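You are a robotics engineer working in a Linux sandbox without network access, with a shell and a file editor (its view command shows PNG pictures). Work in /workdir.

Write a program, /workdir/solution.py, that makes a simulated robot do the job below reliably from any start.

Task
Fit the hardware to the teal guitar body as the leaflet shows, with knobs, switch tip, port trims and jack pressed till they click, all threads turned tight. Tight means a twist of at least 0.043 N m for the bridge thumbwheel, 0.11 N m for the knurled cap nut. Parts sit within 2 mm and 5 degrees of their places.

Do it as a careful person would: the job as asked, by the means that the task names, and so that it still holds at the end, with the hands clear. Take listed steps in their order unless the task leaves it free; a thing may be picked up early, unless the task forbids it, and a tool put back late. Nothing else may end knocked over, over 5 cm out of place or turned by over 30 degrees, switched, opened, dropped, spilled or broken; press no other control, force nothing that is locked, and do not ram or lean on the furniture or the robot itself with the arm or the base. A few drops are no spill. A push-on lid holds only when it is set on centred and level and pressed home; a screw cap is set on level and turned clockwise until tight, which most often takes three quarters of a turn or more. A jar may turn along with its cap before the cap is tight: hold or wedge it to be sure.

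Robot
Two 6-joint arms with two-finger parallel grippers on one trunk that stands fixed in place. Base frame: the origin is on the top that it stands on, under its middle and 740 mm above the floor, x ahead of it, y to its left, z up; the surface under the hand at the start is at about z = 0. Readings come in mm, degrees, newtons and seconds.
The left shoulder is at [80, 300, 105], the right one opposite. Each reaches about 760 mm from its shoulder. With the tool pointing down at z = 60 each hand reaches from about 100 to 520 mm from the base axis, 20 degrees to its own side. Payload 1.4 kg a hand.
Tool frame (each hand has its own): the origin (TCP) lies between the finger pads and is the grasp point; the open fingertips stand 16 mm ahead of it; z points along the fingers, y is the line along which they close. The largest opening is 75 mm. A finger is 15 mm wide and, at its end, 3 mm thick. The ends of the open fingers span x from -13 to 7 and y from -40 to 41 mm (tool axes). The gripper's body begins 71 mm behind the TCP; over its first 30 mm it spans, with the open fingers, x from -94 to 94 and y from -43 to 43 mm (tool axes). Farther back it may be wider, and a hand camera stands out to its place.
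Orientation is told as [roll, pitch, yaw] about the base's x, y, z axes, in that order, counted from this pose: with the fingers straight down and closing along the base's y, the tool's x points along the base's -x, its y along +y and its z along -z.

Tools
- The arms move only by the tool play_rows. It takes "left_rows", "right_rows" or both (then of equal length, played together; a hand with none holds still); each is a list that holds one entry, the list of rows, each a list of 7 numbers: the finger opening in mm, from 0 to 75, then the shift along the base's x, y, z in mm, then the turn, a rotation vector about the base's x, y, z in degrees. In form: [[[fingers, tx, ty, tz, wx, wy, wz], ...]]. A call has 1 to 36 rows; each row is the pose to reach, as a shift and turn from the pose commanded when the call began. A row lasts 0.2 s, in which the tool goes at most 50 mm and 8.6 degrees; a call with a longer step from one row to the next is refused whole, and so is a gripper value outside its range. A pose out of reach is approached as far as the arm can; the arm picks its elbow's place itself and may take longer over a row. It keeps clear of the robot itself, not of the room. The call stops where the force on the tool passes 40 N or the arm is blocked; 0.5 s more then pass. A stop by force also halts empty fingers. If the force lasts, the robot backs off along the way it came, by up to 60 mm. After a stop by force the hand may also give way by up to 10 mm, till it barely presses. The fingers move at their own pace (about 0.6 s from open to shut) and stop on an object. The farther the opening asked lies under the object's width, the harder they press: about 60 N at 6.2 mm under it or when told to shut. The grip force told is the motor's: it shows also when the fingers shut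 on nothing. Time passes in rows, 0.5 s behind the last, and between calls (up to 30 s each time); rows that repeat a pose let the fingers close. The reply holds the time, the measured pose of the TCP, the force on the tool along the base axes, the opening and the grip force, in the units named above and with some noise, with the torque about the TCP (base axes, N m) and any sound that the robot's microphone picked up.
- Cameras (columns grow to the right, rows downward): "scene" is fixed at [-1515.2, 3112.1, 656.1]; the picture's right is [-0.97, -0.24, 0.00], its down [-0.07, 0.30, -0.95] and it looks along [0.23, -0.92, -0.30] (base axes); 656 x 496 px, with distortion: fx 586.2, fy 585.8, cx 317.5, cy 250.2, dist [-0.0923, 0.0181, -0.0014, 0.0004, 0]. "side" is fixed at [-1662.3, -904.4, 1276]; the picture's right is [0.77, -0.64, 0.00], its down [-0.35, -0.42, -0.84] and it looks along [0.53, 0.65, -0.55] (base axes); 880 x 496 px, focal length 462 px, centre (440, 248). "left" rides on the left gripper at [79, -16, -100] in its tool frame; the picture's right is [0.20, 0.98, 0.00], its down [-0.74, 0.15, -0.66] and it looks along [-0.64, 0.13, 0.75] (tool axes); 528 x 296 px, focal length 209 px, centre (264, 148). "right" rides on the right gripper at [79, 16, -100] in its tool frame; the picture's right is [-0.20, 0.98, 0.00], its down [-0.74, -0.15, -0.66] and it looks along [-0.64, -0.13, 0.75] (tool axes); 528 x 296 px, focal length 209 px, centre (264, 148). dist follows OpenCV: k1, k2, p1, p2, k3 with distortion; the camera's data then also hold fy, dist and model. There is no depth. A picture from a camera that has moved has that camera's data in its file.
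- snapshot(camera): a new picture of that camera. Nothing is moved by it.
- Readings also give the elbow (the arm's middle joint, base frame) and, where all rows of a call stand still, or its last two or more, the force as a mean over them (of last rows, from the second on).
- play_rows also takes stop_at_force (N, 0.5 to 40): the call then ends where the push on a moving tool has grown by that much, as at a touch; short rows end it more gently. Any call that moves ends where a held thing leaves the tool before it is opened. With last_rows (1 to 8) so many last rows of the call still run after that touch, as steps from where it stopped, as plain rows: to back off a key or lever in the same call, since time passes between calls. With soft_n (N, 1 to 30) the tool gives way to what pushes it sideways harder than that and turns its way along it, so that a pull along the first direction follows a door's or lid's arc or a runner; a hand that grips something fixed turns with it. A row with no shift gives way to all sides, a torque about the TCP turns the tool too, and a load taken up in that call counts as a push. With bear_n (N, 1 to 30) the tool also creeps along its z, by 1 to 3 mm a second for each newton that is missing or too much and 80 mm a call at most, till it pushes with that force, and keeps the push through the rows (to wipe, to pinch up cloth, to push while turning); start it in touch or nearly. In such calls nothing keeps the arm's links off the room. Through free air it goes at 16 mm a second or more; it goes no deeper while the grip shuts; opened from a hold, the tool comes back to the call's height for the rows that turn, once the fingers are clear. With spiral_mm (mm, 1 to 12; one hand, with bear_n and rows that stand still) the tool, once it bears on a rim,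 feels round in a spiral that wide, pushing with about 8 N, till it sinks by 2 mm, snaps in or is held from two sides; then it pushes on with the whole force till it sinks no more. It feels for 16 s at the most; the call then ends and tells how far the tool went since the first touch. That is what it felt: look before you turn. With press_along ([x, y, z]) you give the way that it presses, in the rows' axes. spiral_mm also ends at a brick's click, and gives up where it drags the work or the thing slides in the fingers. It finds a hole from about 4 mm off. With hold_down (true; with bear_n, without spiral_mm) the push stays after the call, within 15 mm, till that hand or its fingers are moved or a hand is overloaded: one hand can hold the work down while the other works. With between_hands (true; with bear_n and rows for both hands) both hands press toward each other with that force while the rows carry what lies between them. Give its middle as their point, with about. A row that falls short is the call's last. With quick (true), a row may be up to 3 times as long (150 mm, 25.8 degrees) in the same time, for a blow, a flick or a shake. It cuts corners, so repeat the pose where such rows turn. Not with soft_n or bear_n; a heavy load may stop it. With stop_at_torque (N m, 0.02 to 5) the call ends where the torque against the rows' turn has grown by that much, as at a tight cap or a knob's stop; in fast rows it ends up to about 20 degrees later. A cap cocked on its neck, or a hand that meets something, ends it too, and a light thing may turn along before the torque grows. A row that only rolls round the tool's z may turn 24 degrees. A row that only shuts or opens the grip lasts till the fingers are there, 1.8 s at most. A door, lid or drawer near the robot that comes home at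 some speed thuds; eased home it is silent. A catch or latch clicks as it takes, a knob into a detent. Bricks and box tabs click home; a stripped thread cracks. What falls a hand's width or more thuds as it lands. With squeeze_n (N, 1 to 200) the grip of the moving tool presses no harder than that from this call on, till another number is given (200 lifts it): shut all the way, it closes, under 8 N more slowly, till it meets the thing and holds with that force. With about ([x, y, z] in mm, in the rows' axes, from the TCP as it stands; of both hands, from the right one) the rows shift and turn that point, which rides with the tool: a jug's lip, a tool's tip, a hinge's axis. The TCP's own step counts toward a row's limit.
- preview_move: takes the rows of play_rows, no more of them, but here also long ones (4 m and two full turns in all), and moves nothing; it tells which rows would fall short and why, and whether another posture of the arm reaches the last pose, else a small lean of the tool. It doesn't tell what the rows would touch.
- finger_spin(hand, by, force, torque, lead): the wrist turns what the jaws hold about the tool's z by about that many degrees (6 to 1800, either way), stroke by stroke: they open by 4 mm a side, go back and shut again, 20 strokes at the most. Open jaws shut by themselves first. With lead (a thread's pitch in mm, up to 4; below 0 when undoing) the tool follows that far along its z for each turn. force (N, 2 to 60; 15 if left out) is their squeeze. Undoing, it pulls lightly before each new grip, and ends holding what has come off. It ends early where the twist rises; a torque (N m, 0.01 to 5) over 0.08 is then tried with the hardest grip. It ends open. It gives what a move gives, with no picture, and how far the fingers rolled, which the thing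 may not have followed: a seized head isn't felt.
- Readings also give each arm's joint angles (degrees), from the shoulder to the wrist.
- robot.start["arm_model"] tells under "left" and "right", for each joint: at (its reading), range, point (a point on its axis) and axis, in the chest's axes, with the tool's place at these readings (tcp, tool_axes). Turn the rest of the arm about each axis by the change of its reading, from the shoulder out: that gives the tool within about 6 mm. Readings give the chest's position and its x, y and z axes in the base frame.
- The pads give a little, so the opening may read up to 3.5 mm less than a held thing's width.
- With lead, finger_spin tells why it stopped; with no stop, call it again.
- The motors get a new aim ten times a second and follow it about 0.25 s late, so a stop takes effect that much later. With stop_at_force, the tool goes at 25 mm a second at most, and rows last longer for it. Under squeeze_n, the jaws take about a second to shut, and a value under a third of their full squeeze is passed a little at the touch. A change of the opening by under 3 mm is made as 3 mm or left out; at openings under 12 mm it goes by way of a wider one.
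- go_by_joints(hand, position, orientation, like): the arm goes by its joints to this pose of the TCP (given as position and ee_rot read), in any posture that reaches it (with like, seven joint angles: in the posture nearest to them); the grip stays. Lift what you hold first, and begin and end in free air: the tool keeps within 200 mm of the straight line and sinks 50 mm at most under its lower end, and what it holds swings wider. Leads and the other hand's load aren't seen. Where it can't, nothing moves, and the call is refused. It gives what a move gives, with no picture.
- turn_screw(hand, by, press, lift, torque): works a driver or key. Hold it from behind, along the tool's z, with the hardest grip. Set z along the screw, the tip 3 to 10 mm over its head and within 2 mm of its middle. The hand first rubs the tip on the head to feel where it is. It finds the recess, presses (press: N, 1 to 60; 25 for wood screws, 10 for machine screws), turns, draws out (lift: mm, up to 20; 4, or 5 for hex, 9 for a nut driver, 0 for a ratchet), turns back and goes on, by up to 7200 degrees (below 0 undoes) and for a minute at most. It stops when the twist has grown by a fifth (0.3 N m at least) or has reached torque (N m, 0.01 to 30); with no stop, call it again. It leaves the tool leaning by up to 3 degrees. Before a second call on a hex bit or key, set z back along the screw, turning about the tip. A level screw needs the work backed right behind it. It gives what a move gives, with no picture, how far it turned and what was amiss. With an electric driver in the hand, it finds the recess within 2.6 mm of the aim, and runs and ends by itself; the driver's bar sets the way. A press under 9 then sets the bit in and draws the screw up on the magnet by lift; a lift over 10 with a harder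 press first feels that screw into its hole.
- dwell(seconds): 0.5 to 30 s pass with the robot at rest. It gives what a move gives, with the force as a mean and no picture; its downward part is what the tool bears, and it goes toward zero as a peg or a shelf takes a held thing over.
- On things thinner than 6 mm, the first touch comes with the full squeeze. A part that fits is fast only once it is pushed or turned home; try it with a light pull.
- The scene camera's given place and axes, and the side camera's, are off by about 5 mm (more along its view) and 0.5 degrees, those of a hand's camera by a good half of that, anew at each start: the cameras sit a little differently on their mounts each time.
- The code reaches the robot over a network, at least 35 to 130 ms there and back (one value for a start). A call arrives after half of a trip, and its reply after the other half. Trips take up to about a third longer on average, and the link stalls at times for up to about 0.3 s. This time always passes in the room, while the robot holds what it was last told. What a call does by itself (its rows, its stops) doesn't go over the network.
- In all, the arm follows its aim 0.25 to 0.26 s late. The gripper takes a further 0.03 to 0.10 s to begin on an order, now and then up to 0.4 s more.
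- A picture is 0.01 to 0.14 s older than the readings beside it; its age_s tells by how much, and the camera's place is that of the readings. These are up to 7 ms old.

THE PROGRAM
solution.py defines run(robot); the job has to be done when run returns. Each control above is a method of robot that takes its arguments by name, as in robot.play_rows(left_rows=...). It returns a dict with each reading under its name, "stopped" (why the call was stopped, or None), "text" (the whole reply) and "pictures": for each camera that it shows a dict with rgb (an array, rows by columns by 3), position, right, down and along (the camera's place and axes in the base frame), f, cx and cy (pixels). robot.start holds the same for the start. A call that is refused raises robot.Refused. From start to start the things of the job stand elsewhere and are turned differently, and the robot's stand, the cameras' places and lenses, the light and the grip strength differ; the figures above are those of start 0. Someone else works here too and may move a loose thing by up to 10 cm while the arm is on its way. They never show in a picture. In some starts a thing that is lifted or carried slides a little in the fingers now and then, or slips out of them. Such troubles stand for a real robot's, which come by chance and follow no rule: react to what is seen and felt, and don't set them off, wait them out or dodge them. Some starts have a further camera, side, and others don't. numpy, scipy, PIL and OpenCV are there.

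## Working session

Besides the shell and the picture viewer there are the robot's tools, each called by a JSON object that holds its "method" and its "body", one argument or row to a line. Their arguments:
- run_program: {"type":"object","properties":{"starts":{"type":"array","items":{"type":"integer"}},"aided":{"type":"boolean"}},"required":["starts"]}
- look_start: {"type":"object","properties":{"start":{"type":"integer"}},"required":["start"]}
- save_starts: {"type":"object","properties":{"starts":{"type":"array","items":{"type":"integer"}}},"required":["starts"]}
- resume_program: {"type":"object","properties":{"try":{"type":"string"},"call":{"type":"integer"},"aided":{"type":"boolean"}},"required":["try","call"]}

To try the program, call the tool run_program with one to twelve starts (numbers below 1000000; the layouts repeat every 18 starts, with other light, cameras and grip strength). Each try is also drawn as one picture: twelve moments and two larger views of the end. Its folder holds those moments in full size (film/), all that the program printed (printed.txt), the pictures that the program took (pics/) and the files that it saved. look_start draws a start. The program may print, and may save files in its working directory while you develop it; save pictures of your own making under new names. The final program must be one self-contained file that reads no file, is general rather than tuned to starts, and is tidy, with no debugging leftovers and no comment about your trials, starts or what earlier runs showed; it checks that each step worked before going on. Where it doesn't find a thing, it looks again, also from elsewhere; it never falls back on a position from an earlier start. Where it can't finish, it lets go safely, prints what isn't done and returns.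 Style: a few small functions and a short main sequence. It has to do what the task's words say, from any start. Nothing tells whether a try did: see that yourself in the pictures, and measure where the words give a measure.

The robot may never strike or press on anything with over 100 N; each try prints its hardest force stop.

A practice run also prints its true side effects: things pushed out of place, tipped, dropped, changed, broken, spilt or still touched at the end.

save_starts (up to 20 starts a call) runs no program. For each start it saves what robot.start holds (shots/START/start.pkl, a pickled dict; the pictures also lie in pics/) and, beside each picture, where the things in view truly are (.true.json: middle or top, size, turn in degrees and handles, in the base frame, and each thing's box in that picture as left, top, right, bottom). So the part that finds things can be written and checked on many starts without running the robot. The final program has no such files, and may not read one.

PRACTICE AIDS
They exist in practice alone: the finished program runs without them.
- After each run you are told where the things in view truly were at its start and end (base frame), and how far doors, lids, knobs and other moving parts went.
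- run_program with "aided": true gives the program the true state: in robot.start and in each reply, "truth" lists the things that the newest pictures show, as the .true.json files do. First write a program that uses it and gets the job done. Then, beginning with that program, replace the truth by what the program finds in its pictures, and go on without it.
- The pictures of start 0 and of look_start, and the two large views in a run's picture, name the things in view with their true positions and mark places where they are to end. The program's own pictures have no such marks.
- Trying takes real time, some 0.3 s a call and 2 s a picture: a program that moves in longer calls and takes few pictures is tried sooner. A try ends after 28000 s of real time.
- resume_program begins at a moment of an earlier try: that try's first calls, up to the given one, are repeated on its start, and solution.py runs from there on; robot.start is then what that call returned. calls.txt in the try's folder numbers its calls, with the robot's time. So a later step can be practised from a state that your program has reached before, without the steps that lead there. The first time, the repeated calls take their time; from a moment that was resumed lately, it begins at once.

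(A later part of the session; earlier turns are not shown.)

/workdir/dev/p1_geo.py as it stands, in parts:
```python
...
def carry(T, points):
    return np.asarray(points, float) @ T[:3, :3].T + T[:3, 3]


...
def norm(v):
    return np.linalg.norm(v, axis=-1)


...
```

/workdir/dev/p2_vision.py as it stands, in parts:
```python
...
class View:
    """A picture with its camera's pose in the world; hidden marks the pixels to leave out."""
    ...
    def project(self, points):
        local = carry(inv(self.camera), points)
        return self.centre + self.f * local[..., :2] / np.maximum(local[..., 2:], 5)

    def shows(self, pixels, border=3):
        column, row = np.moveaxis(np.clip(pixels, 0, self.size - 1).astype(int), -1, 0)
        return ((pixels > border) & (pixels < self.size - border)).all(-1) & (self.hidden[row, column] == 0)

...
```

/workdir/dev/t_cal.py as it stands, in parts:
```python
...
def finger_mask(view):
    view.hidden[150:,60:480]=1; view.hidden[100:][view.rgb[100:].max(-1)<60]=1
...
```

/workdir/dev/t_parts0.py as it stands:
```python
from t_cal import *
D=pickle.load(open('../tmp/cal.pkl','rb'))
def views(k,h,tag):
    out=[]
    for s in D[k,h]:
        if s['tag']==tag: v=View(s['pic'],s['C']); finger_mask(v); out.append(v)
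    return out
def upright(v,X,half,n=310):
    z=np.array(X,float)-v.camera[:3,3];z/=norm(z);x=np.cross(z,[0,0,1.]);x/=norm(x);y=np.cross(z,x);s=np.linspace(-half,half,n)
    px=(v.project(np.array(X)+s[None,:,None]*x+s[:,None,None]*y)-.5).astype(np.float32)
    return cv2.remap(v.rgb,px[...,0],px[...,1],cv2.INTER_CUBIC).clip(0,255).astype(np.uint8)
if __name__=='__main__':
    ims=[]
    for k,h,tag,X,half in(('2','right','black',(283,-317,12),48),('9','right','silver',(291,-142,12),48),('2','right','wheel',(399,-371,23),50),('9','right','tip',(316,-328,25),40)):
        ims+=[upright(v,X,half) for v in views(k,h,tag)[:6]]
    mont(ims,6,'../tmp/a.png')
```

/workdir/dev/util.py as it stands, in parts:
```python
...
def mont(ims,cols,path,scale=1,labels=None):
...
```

View /workdir/tmp/a.png

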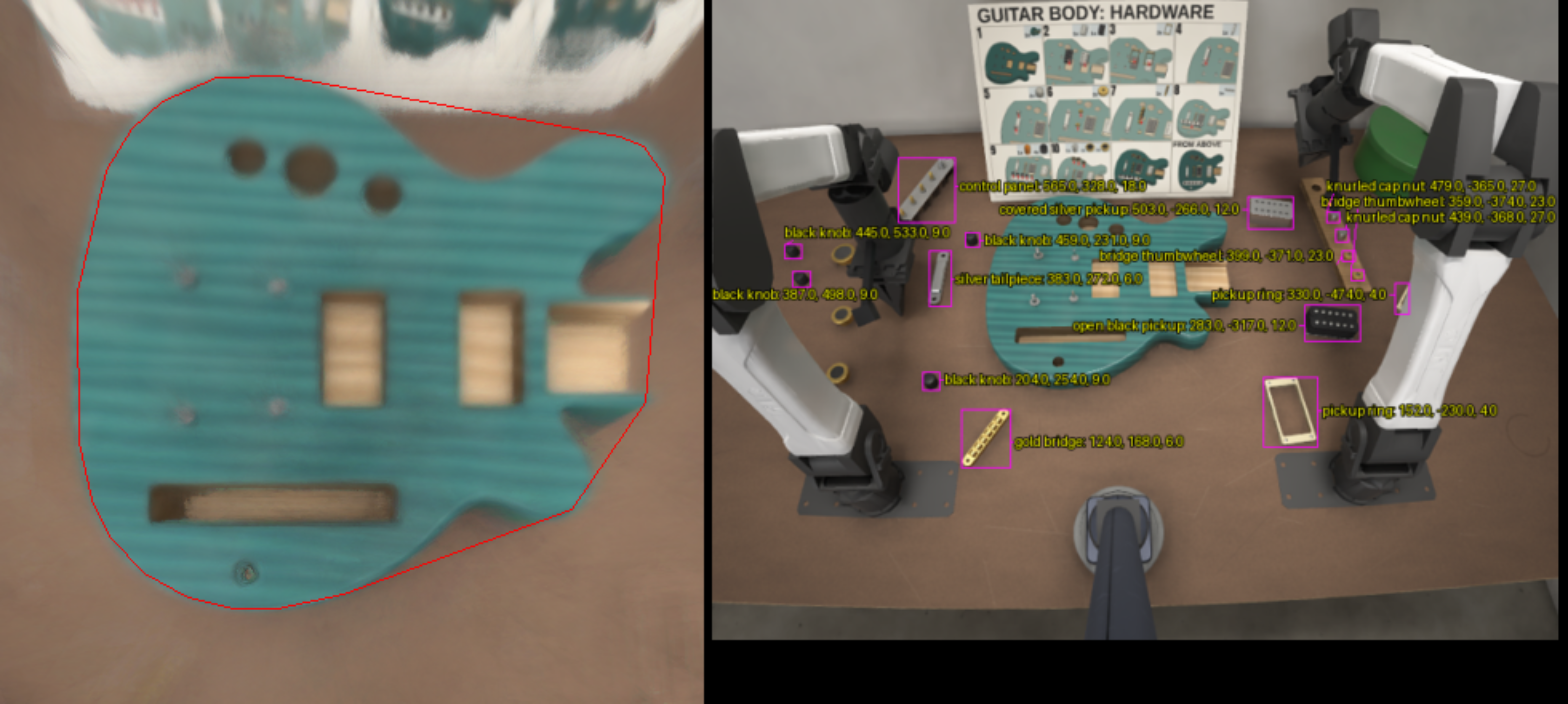

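```bash
cd /workdir/dev && cat > t_parts3.py <<'E'
from t_parts0 import *
def near(k,h,X,n,tags=None):
    out=[]
    for s in D[k,h]:
        v=View(s['pic'],s['C']); finger_mask(v); px=v.project(np.array(X,float))
        if v.shows(px,12) and carry(inv(v.camera),X)[2]>40 and s['tag']!='other': out.append((norm(np.array(X)-s['C'][:3,3]),len(out),v))
    return [v for d,_,v in sorted(out)[:n]]
if __name__=='__main__':
    ims=[]
    for k,h,X,half,n in(('9','left',(320,428,18),70,3),('9','left',(400,391,18),70,3),('2','left',(382,268,7),62,3),('9','left',(322,517,7),62,1),('9','left',(232,397,7),55,1),('2','left',(123,164,7),55,1)):
        ims+=[upright(v,X,half,440)[70:370] for v in near(k,h,X,n)]
    mont(ims,4,'../tmp/a.png')
E
python t_parts3.py
```

```text
(no output)
```

View /workdir/tmp/a.png

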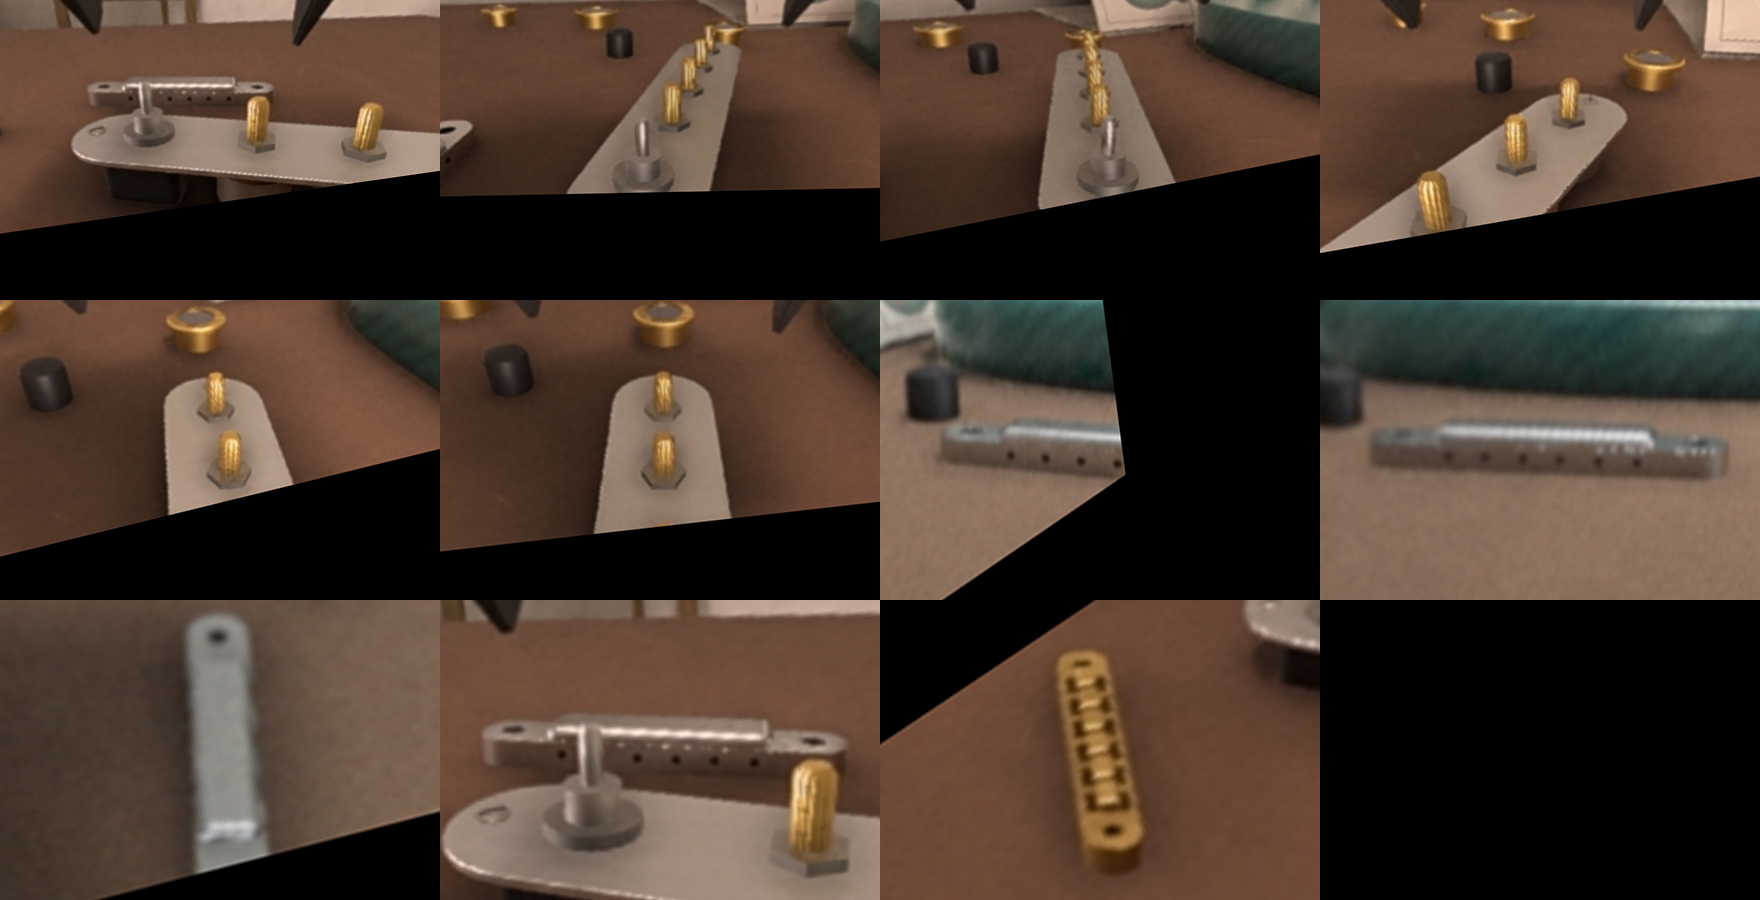

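```bash
cd /workdir && ls -la . dev runs tmp | head -150
```

```text
.:
total 40
drwxr-xr-x  8 agent agent 4096 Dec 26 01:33 .
drwxr-xr-x 22 root  root  4096 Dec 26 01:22 ..
drwxr-xr-x  2 agent agent 4096 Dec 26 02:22 dev
drwxr-xr-x  2 agent agent 4096 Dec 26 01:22 pics
drwxr-xr-x 13 agent agent 4096 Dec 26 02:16 runs
drwxr-xr-x 20 agent agent 4096 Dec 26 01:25 shots
-rw-r--r--  1 agent agent 3698 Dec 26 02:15 solution.py
drwxr-xr-x  3 agent agent 4096 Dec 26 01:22 start0
drwxr-xr-x  2 agent agent 4096 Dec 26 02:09 tmp

dev:
total 152
drwxr-xr-x 2 agent agent  4096 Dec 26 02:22 .
drwxr-xr-x 8 agent agent  4096 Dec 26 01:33 ..
-rw-r--r-- 1 agent agent  5157 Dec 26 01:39 ba0.py
-rw-r--r-- 1 agent agent  2759 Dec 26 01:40 ba1.py
-rw-r--r-- 1 agent agent  3005 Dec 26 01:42 ba2.py
-rw-r--r-- 1 agent agent  1852 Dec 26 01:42 ba3.py
-rw-r--r-- 1 agent agent  1375 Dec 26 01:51 crops.py
-rw-r--r-- 1 agent agent   966 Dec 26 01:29 e1.py
-rw-r--r-- 1 agent agent  1964 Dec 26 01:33 e2.py
-rw-r--r-- 1 agent agent  3475 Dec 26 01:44 e3.py
-rw-r--r-- 1 agent agent  1522 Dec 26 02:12 e4.py
-rw-r--r-- 1 agent agent   784 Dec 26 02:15 e5.py
-rw-r--r-- 1 agent agent  2914 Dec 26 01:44 kin0.py
-rw-r--r-- 1 agent agent  2386 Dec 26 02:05 lab.py
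-rw-r--r-- 1 agent agent  1415 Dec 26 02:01 layouts.py
-rw-r--r-- 1 agent agent  4100 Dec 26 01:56 p1_geo.py
-rw-r--r-- 1 agent agent 11079 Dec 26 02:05 p2_vision.py
-rw-r--r-- 1 agent agent   604 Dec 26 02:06 p3_shapes.py
-rw-r--r-- 1 agent agent  5009 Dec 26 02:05 p4_gauge.py
-rw-r--r-- 1 agent agent  3535 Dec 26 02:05 shapefit.py
-rw-r--r-- 1 agent agent  1704 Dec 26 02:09 t_ba.py
-rw-r--r-- 1 agent agent  2250 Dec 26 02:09 t_ba2.py
-rw-r--r-- 1 agent agent  1603 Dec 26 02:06 t_body.py
-rw-r--r-- 1 agent agent  1564 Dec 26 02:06 t_cal.py
-rw-r--r-- 1 agent agent   293 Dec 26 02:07 t_cal2.py
-rw-r--r-- 1 agent agent  1288 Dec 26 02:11 t_fing.py
-rw-r--r-- 1 agent agent  1582 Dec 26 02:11 t_fing2.py
-rw-r--r-- 1 agent agent   203 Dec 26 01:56 t_fingers.py
-rw-r--r-- 1 agent agent   860 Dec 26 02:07 t_parts0.py
-rw-r--r-- 1 agent agent  3024 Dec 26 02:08 t_parts1.py
-rw-r--r-- 1 agent agent   917 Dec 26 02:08 t_parts2.py
-rw-r--r-- 1 agent agent   690 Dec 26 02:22 t_parts3.py
-rw-r--r-- 1 agent agent  1497 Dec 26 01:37 util.py

runs:
total 52
drwxr-xr-x 13 agent agent 4096 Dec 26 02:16 .
drwxr-xr-x  8 agent agent 4096 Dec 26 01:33 ..
drwxr-xr-x  3 agent agent 4096 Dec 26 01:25 002_start1
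drwxr-xr-x  4 agent agent 4096 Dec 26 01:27 003_start0
drwxr-xr-x  4 agent agent 4096 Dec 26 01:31 004_start13
drwxr-xr-x  4 agent agent 4096 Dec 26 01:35 005_start13
drwxr-xr-x  4 agent agent 4096 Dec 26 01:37 005_start2
drwxr-xr-x  4 agent agent 4096 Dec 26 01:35 005_start6
drwxr-xr-x  4 agent agent 4096 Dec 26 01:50 006_start2
drwxr-xr-x  4 agent agent 4096 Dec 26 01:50 006_start9
drwxr-xr-x  4 agent agent 4096 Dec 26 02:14 007_start2
drwxr-xr-x  4 agent agent 4096 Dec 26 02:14 007_start20
drwxr-xr-x  4 agent agent 4096 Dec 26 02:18 008_start2

tmp:
total 670740
drwxr-xr-x 2 agent agent      4096 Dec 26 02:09 .
drwxr-xr-x 8 agent agent      4096 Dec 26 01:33 ..
-rw-r--r-- 1 agent agent   1073718 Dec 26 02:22 a.png
-rw-r--r-- 1 agent agent    786172 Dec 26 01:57 b.png
-rw-r--r-- 1 agent agent    200419 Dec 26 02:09 ba.pkl
-rw-r--r-- 1 agent agent  67312282 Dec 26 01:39 ba0.pkl
-rw-r--r-- 1 agent agent  74121209 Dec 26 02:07 cal.pkl
-rw-r--r-- 1 agent agent 535346787 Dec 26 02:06 items.pkl
-rw-r--r-- 1 agent agent     50511 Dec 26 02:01 layouts.pkl
-rw-r--r-- 1 agent agent   2681726 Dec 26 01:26 m0.png
-rw-r--r-- 1 agent agent   2697254 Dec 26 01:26 m1.png
-rw-r--r-- 1 agent agent   2540720 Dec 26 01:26 m2.png
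```

```bash
cd /workdir/dev && cat p1_geo.py p2_vision.py
```

```text
"""Fits the hardware to the teal guitar body, in the order of the leaflet.

Lengths are in mm, angles in degrees, poses are 4 x 4 matrices. The world frame is the base frame,
pinned to the guitar body where that is first seen. Only the hand cameras are used.
"""
from dataclasses import dataclass, field

import cv2
import numpy as np
from scipy.spatial.transform import Rotation


class Trouble(Exception):
    """A step did not work."""


# ------------------------------------------------------------------------------------ poses

def pose(shift=(0, 0, 0), turn=(0, 0, 0)):
    """The pose of a shift and a rotation vector."""
    T = np.eye(4)
    T[:3, :3] = cv2.Rodrigues(np.radians(np.asarray(turn, float)))[0]
    T[:3, 3] = shift
    return T


def flat(x, y, z, yaw=0):
    return pose((x, y, z), (0, 0, yaw))


def twist(T):
    """Shift and rotation vector of a pose."""
    return np.r_[T[:3, 3], Rotation.from_matrix(T[:3, :3]).as_rotvec(degrees=True)]


def inv(T):
    out = np.eye(4)
    out[:3, :3], out[:3, 3] = T[:3, :3].T, -T[:3, 3] @ T[:3, :3]
    return out


def carry(T, points):
    return np.asarray(points, float) @ T[:3, :3].T + T[:3, 3]


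def shifted(T, x=0, y=0, z=0):
    return pose((x, y, z)) @ T


def step_to(A, B):
    """Shift and turn from pose A to pose B, in the axes that both are given in."""
    return np.r_[B[:3, 3] - A[:3, 3], twist(B @ inv(A))[3:]]


def stepped(T, step):
    out = pose(turn=step[3:]) @ T
    out[:3, 3] = T[:3, 3] + step[:3]
    return out


def yaw_of(T):
    return np.degrees(np.arctan2(T[1, 0], T[0, 0]))


def tilt_of(T):
    return np.degrees(np.arccos(np.clip(T[2, 2], -1, 1)))


def norm(v):
    return np.linalg.norm(v, axis=-1)


def ramp(value, zero, one):
    return np.clip((value - zero) / (one - zero), 0, 1)


# ------------------------------------------------------------------------------------ kinematics

DOWN = pose(turn=(0, 180, 0))
LOWEST = np.array([-148, -88, 2, -88, -88, -118])
HIGHEST = np.array([148, 118, 175, 88, 88, 118])
LINKS = ((0, 0, 0), (20, 0, 0), (0, 0, 264), (245, 0, 60), (0, 0, -74), (0, 0, 0))
AXES = np.eye(3)[[2, 1, 1, 1, 0, 2]]
UPRIGHT = np.array([0, 0, 90, 90, 0, 0])
WRIST_TO_TOOL = pose((-44, 0, -166.3)) @ DOWN


def chain(joints):
    """Poses of the six links and of the tool, seen from the shoulder, for rows of joint angles."""
    angles = np.radians(np.atleast_2d(joints) - UPRIGHT)
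    frames, T = [], np.eye(4)
    for link, axis, angle in zip(LINKS, AXES, angles.T[:, :, None, None]):
        cross = np.cross(np.eye(3), axis)
        joint = np.tile(pose(link), (len(angle), 1, 1))
        joint[:, :3, :3] += np.sin(angle) * cross + (1 - np.cos(angle)) * cross @ cross
        T = T @ joint
        frames.append(T)
    return frames + [T @ WRIST_TO_TOOL]


def solve_joints(tool):
    """Joint angles for a tool pose seen from the shoulder; None where the arm is too short."""
    wrist = tool @ inv(WRIST_TO_TOOL)
    swing = np.arctan2(wrist[1, 3], wrist[0, 3])
    wrist = flat(0, 0, 0, -np.degrees(swing)) @ wrist
    pitch = np.arctan2(wrist[0, 2], wrist[2, 2])
    out, up = wrist[0, 3] + 74 * np.sin(pitch) - 20, wrist[2, 3] + 74 * np.cos(pitch)
    upper, fore = 264, np.hypot(245, 60)
    cosine = (out ** 2 + up ** 2 - upper ** 2 - fore ** 2) / (2 * upper * fore)
    if abs(cosine) > 0.998:
        return None
    bend = np.arccos(cosine)
    shoulder = np.arctan2(out, up) - np.arctan2(fore * np.sin(bend), upper + fore * cosine)
    elbow = bend + np.arctan2(60, 245)
    return np.degrees([swing, shoulder, elbow, pitch + np.pi - shoulder - elbow,
                       -np.arcsin(np.clip(wrist[1, 2], -1, 1)), np.arctan2(wrist[1, 0], wrist[1, 1])])


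def room_in(joints):
    """How far the joints are from their nearest limit."""
    return -99 if joints is None else min((joints - LOWEST).min(), (HIGHEST - joints).min())


def aimed(place, heading, tilt, roll=0):
    """The tool at a place, leaning by tilt toward heading, where its camera then looks too."""
    return flat(*place, heading) @ pose(turn=(0, -tilt, 0)) @ flat(0, 0, 0, roll) @ DOWN


# ------------------------------------------------------------------------------------ shapes

# An edge's tone: how its inside differs from its outside in log brightness, redness and blueness.
ANY, LIGHT, DARK, GOLD, WARM, COOL = range(6)
TONES = np.array([(0, 0, 0), (1, -0.5, 0.5), (-1, -1, 1), (0, 0.3, -0.7), (0, 0.7, 0), (0.3, -1, 1)])


@dataclass
class Piece:
    """A convex solid or a flat mark. Its outline in a picture is an edge, unless tone is None."""
    points: np.ndarray
    tone: int
    solid: bool = True


def block(x, y, half_x, half_y, corner, profile, tone=ANY):
    """A box with round corners; profile lists (height, inset)."""
    rings, arc = [], np.linspace(0, 90, 5 if corner < 4 else 10)
    angles = np.radians(np.concatenate([arc + 90 * k for k in range(4)]))
    signs = np.repeat([(1, 1), (-1, 1), (-1, -1), (1, -1)], len(arc), axis=0)
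    for z, inset in profile:
        ring = ((x, y) + signs * (half_x - corner, half_y - corner)
                + (corner - inset) * np.c_[np.cos(angles), np.sin(angles)])
        rings.append(np.c_[ring, np.full(len(ring), z)])
    return Piece(np.vstack(rings), tone, len(profile) > 1)


def drum(x, y, radius, profile, tone=ANY):
    return block(x, y, radius, radius, radius, profile, tone)


def mark(x, y, half_x, half_y, corner, z, tone):
    return block(x, y, half_x, half_y, corner, [(z, 0)], tone)


def spot(x, y, radius, z, tone):
    return mark(x, y, radius, radius, radius, z, tone)


def within(polygon, pixels, margin):
    """Which pixels lie within margin of a convex polygon."""
    sides = np.roll(polygon, -1, 0) - polygon
    out = np.c_[sides[:, 1], -sides[:, 0]] / np.maximum(norm(sides), 1e-9)[:, None]
    return (pixels @ out.T - (polygon * out).sum(1) < margin).all(1)


# ------------------------------------------------------------------------------------ pictures

TABLE_HUE, TEAL_HUE = np.array([0.22, -0.19]), np.array([-0.48, -0.04])


def log_colour(rgb):
    """Log brightness, redness and blueness."""
    red, green, blue = np.moveaxis(np.log(np.maximum(rgb, 0) + 6), -1, 0)
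    return np.stack([(red + green) / 2, red - green, blue - green], -1)


def sample(image, pixels):
    pixels = (pixels - 0.5).astype(np.float32)
    return cv2.remap(image, pixels[..., 0], pixels[..., 1], cv2.INTER_LINEAR,
                     borderMode=cv2.BORDER_REPLICATE)


class View:
    """A picture with its camera's pose in the world; hidden marks the pixels to leave out."""

    def __init__(self, picture, camera):
        self.camera = camera
        self.f, self.centre = picture['f'], np.array([picture['cx'], picture['cy']])
        rgb = picture['rgb']
        if picture.get('dist') is not None:
            lens = np.array([[self.f, 0, picture['cx']], [0, picture.get('fy', self.f), picture['cy']], [0, 0, 1]])
            even = lens.copy()
            even[1, 1] = self.f
            rgb = cv2.undistort(rgb, lens, np.array(picture['dist'], float), None, even)
        self.rgb = cv2.GaussianBlur(rgb.astype(np.float32), (0, 0), 0.5)
        self.size = np.array(rgb.shape[1::-1])
        self.hidden = np.zeros(rgb.shape[:2], np.uint8)
        self.colour = self.balanced(log_colour(self.rgb))

    @staticmethod
    def balanced(colour):
        """Takes out exposure and colour cast, by the bench top and the guitar's lacquer."""
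        pixels, cast = colour[::4, ::4].reshape(-1, 3), np.array([4.75, 0, 0])
        for width in (0.26, 0.16, 0.1, 0.07):
            off = np.vstack([pixels - (0, *TABLE_HUE), pixels - (0, *TEAL_HUE)])
            near = off[norm(off[:, 1:] - cast[1:]) < width]
            if len(near) > 200:
                cast = np.median(near, 0)
        return colour - cast.astype(np.float32)

    def project(self, points):
        local = carry(inv(self.camera), points)
        return self.centre + self.f * local[..., :2] / np.maximum(local[..., 2:], 5)

    def shows(self, pixels, border=3):
        column, row = np.moveaxis(np.clip(pixels, 0, self.size - 1).astype(int), -1, 0)
        return ((pixels > border) & (pixels < self.size - border)).all(-1) & (self.hidden[row, column] == 0)

    def covered(self, things, margin=2):
        """A copy of this view in which the solids of things, (shape, pose) pairs, are left out."""
        other = object.__new__(View)
        other.__dict__.update(self.__dict__, hidden=self.hidden.copy())
        for shape, T in things:
            for piece in shape:
                points = carry(T, piece.points)
                if piece.solid and carry(inv(self.camera), points)[:, 2].min() > 5:
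                    hull = cv2.convexHull(((self.project(points) - 0.5) * 8).astype(np.int32))
                    cv2.fillConvexPoly(other.hidden, hull, 1, shift=3)
                    cv2.polylines(other.hidden, [hull], True, 1, 2 * margin - 1, shift=3)
        return other

    def edges(self, things, spacing=1.6):
        """Points along the visible edges of things: places, pixels, outward normals and tones."""
        found = [np.zeros((0, 8))]
        for shape, T in things:
            eye, nearer = carry(inv(T), self.camera[:3, 3]), []
            for piece in sorted(shape, key=lambda p: (abs(eye[2] - p.points[:, 2].mean()), p.solid)):
                points = carry(T, piece.points)
                facing = piece.solid or eye[2] > piece.points[0, 2]
                if not facing or carry(inv(self.camera), points)[:, 2].min() < 15:
                    continue
                pixels = self.project(points)
                order = cv2.convexHull(pixels.astype(np.float32), returnPoints=False).ravel()
                if piece.tone is not None and len(order) > 2:
                    rows = self.along(points[order], pixels[order], spacing, piece.tone)
                    for hull in nearer:
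                        rows = rows[~within(hull, rows[:, 3:5], 1.0)]
                    found.append(rows)
                if piece.solid:
                    nearer.append(pixels[order])
        rows = np.vstack(found)
        rows = rows[self.shows(rows[:, 3:5])]
        return rows[:, :3], rows[:, 3:5], rows[:, 5:7], rows[:, 7].astype(int)

    def along(self, points, pixels, spacing, tone):
        sides = np.roll(pixels, -1, 0) - pixels
        ends = np.r_[0, np.cumsum(norm(sides))]
        at = np.linspace(0, ends[-1], int(np.clip(ends[-1] / spacing, 4, 300)), endpoint=False)
        side = np.searchsorted(ends, at, 'right').clip(1, len(sides)) - 1
        length = np.maximum(norm(sides)[side], 1e-9)[:, None]
        places = points[side] + (np.roll(points, -1, 0) - points)[side] * (at - ends[side])[:, None] / length
        return np.c_[places, self.project(places), sides[side, ::-1] * (1, -1) / length, np.full(len(at), tone)]

    def nearest_edges(self, pixels, normals, tones, reach):
        """For each edge point, how far along its normal the picture's edge lies, and how clear it is."""
        steps = np.arange(-reach - 2, reach + 2.1, 0.5)
        line = pixels[:, None] + steps[:, None] * normals[:, None]
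        aside = 0.6 * normals[:, None, ::-1] * (1, -1)
        profile = (sample(self.rgb, line + aside) + sample(self.rgb, line - aside)) / 2
        slope = norm(profile[:, 5:-3] - profile[:, 3:-5])
        colour = log_colour(profile)
        clear = clearness(colour[:, 2:-6] - colour[:, 6:-2], tones[:, None])[:, 1:-1]
        before, peak, after = slope[:, :-2], slope[:, 1:-1], slope[:, 2:]
        score = clear * (peak >= np.maximum(before, after)) * np.exp(-0.5 * (steps[5:-5] / reach) ** 2)
        best = np.arange(len(pixels)), score.argmax(1)
        between = 0.25 * (before - after)[best] / np.minimum((before - 2 * peak + after)[best], -1e-6)
        return steps[5:-5][best[1]] + between.clip(-0.3, 0.3), clear[best] * (score[best] > 0)


def clearness(contrast, tones):
    """From 0 to 1: how well a step in log colour, inside less outside, passes for an edge of a tone."""
    strength = norm(contrast * (1, 1.5, 1.2))
    signed = np.where(tones == ANY, strength * 0.7, (contrast * TONES[tones]).sum(-1))
    return np.tanh(np.maximum(signed - 0.02, 0) / 0.14)


@dataclass
class Match:
    """move brings the things to where the picture shows them; support is the share of edges found."""
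    move: np.ndarray
    support: float = 0.0
    count: int = 0
    certainty: np.ndarray = field(default_factory=lambda: np.zeros((6, 6)))


def fit(view, things, frame, spread, reaches=(4, 2.5, 1.5, 1.5)):
    """Fits things to a picture by their edges, moving them as one.

    spread tells how far they may lie off, as shifts along and turns about the axes of frame.
    """
    state, prior = np.zeros(7), np.diag(1 / np.r_[spread, 0.15] ** 2)
    for reach in reaches:
        moved = frame @ pose(state[:3], state[3:6])
        places, pixels, normals, tones = view.edges([(s, moved @ inv(frame) @ T) for s, T in things])
        if len(places) < 8:
            return Match(np.eye(4))
        offsets, clear = view.nearest_edges(pixels, normals, tones, reach)
        local = carry(inv(view.camera), places)
        pull = np.c_[normals, -(normals * local[:, :2]).sum(1) / local[:, 2]] * view.f / local[:, 2:]
        pull = pull @ view.camera[:3, :3].T
        slopes = np.c_[pull @ frame[:3, :3], np.radians(np.cross(places - moved[:3, 3], pull) @ frame[:3, :3]),
                       np.ones(len(pull))]
        change = np.zeros(7)
        for width in (reach / 2, reach / 3, reach / 4, reach / 4):
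            misses = offsets - state[6] - slopes @ change
            weights = 3 * clear / (1 + (misses / width) ** 2) ** 2
            grip = slopes.T @ (slopes * weights[:, None])
            change += np.linalg.solve(grip + prior, slopes.T @ (weights * misses) - prior @ (state + change))
        state += change
    certainty = grip[:6, :6] - np.outer(grip[6, :6], grip[6, :6]) / (grip[6, 6] + prior[6, 6])
    support = np.mean(clear * (abs(misses) < 0.8))
    return Match(frame @ pose(state[:3], state[3:6]) @ inv(frame), support, len(places), certainty)


def slide(view, things, pivot, reach):
    """Slides things over the picture by up to reach pixels; gives the best score and its shift."""
    places, pixels, normals, tones = view.edges(things, spacing=2.5)
    if len(places) < 8:
        return 0, np.zeros(3)
    pick = slice(None, None, len(places) // 90 + 1)
    steps = np.arange(-reach, reach + 0.1, 1 if reach < 9 else 1.5)
    shifts = np.stack(np.meshgrid(steps, steps), -1).reshape(-1, 1, 2)
    at, out = pixels[pick] + shifts, 1.1 * normals[pick]
    clear = clearness(sample(view.colour, at - out) - sample(view.colour, at + out), tones[pick])
    scores = (clear * view.shows(at)).mean(1) * (1 - 0.1 * (norm(shifts[:, 0]) / reach) ** 2)
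    return scores.max(), on_level(view, view.project(pivot) + shifts[scores.argmax(), 0], pivot[2]) - pivot


def on_level(view, pixel, z):
    """The point at height z that a pixel shows."""
    ray = view.camera[:3, :3] @ np.r_[(pixel - view.centre) / view.f, 1]
    return view.camera[:3, 3] + ray * (z - view.camera[2, 3]) / min(ray[2], -1e-3)
```

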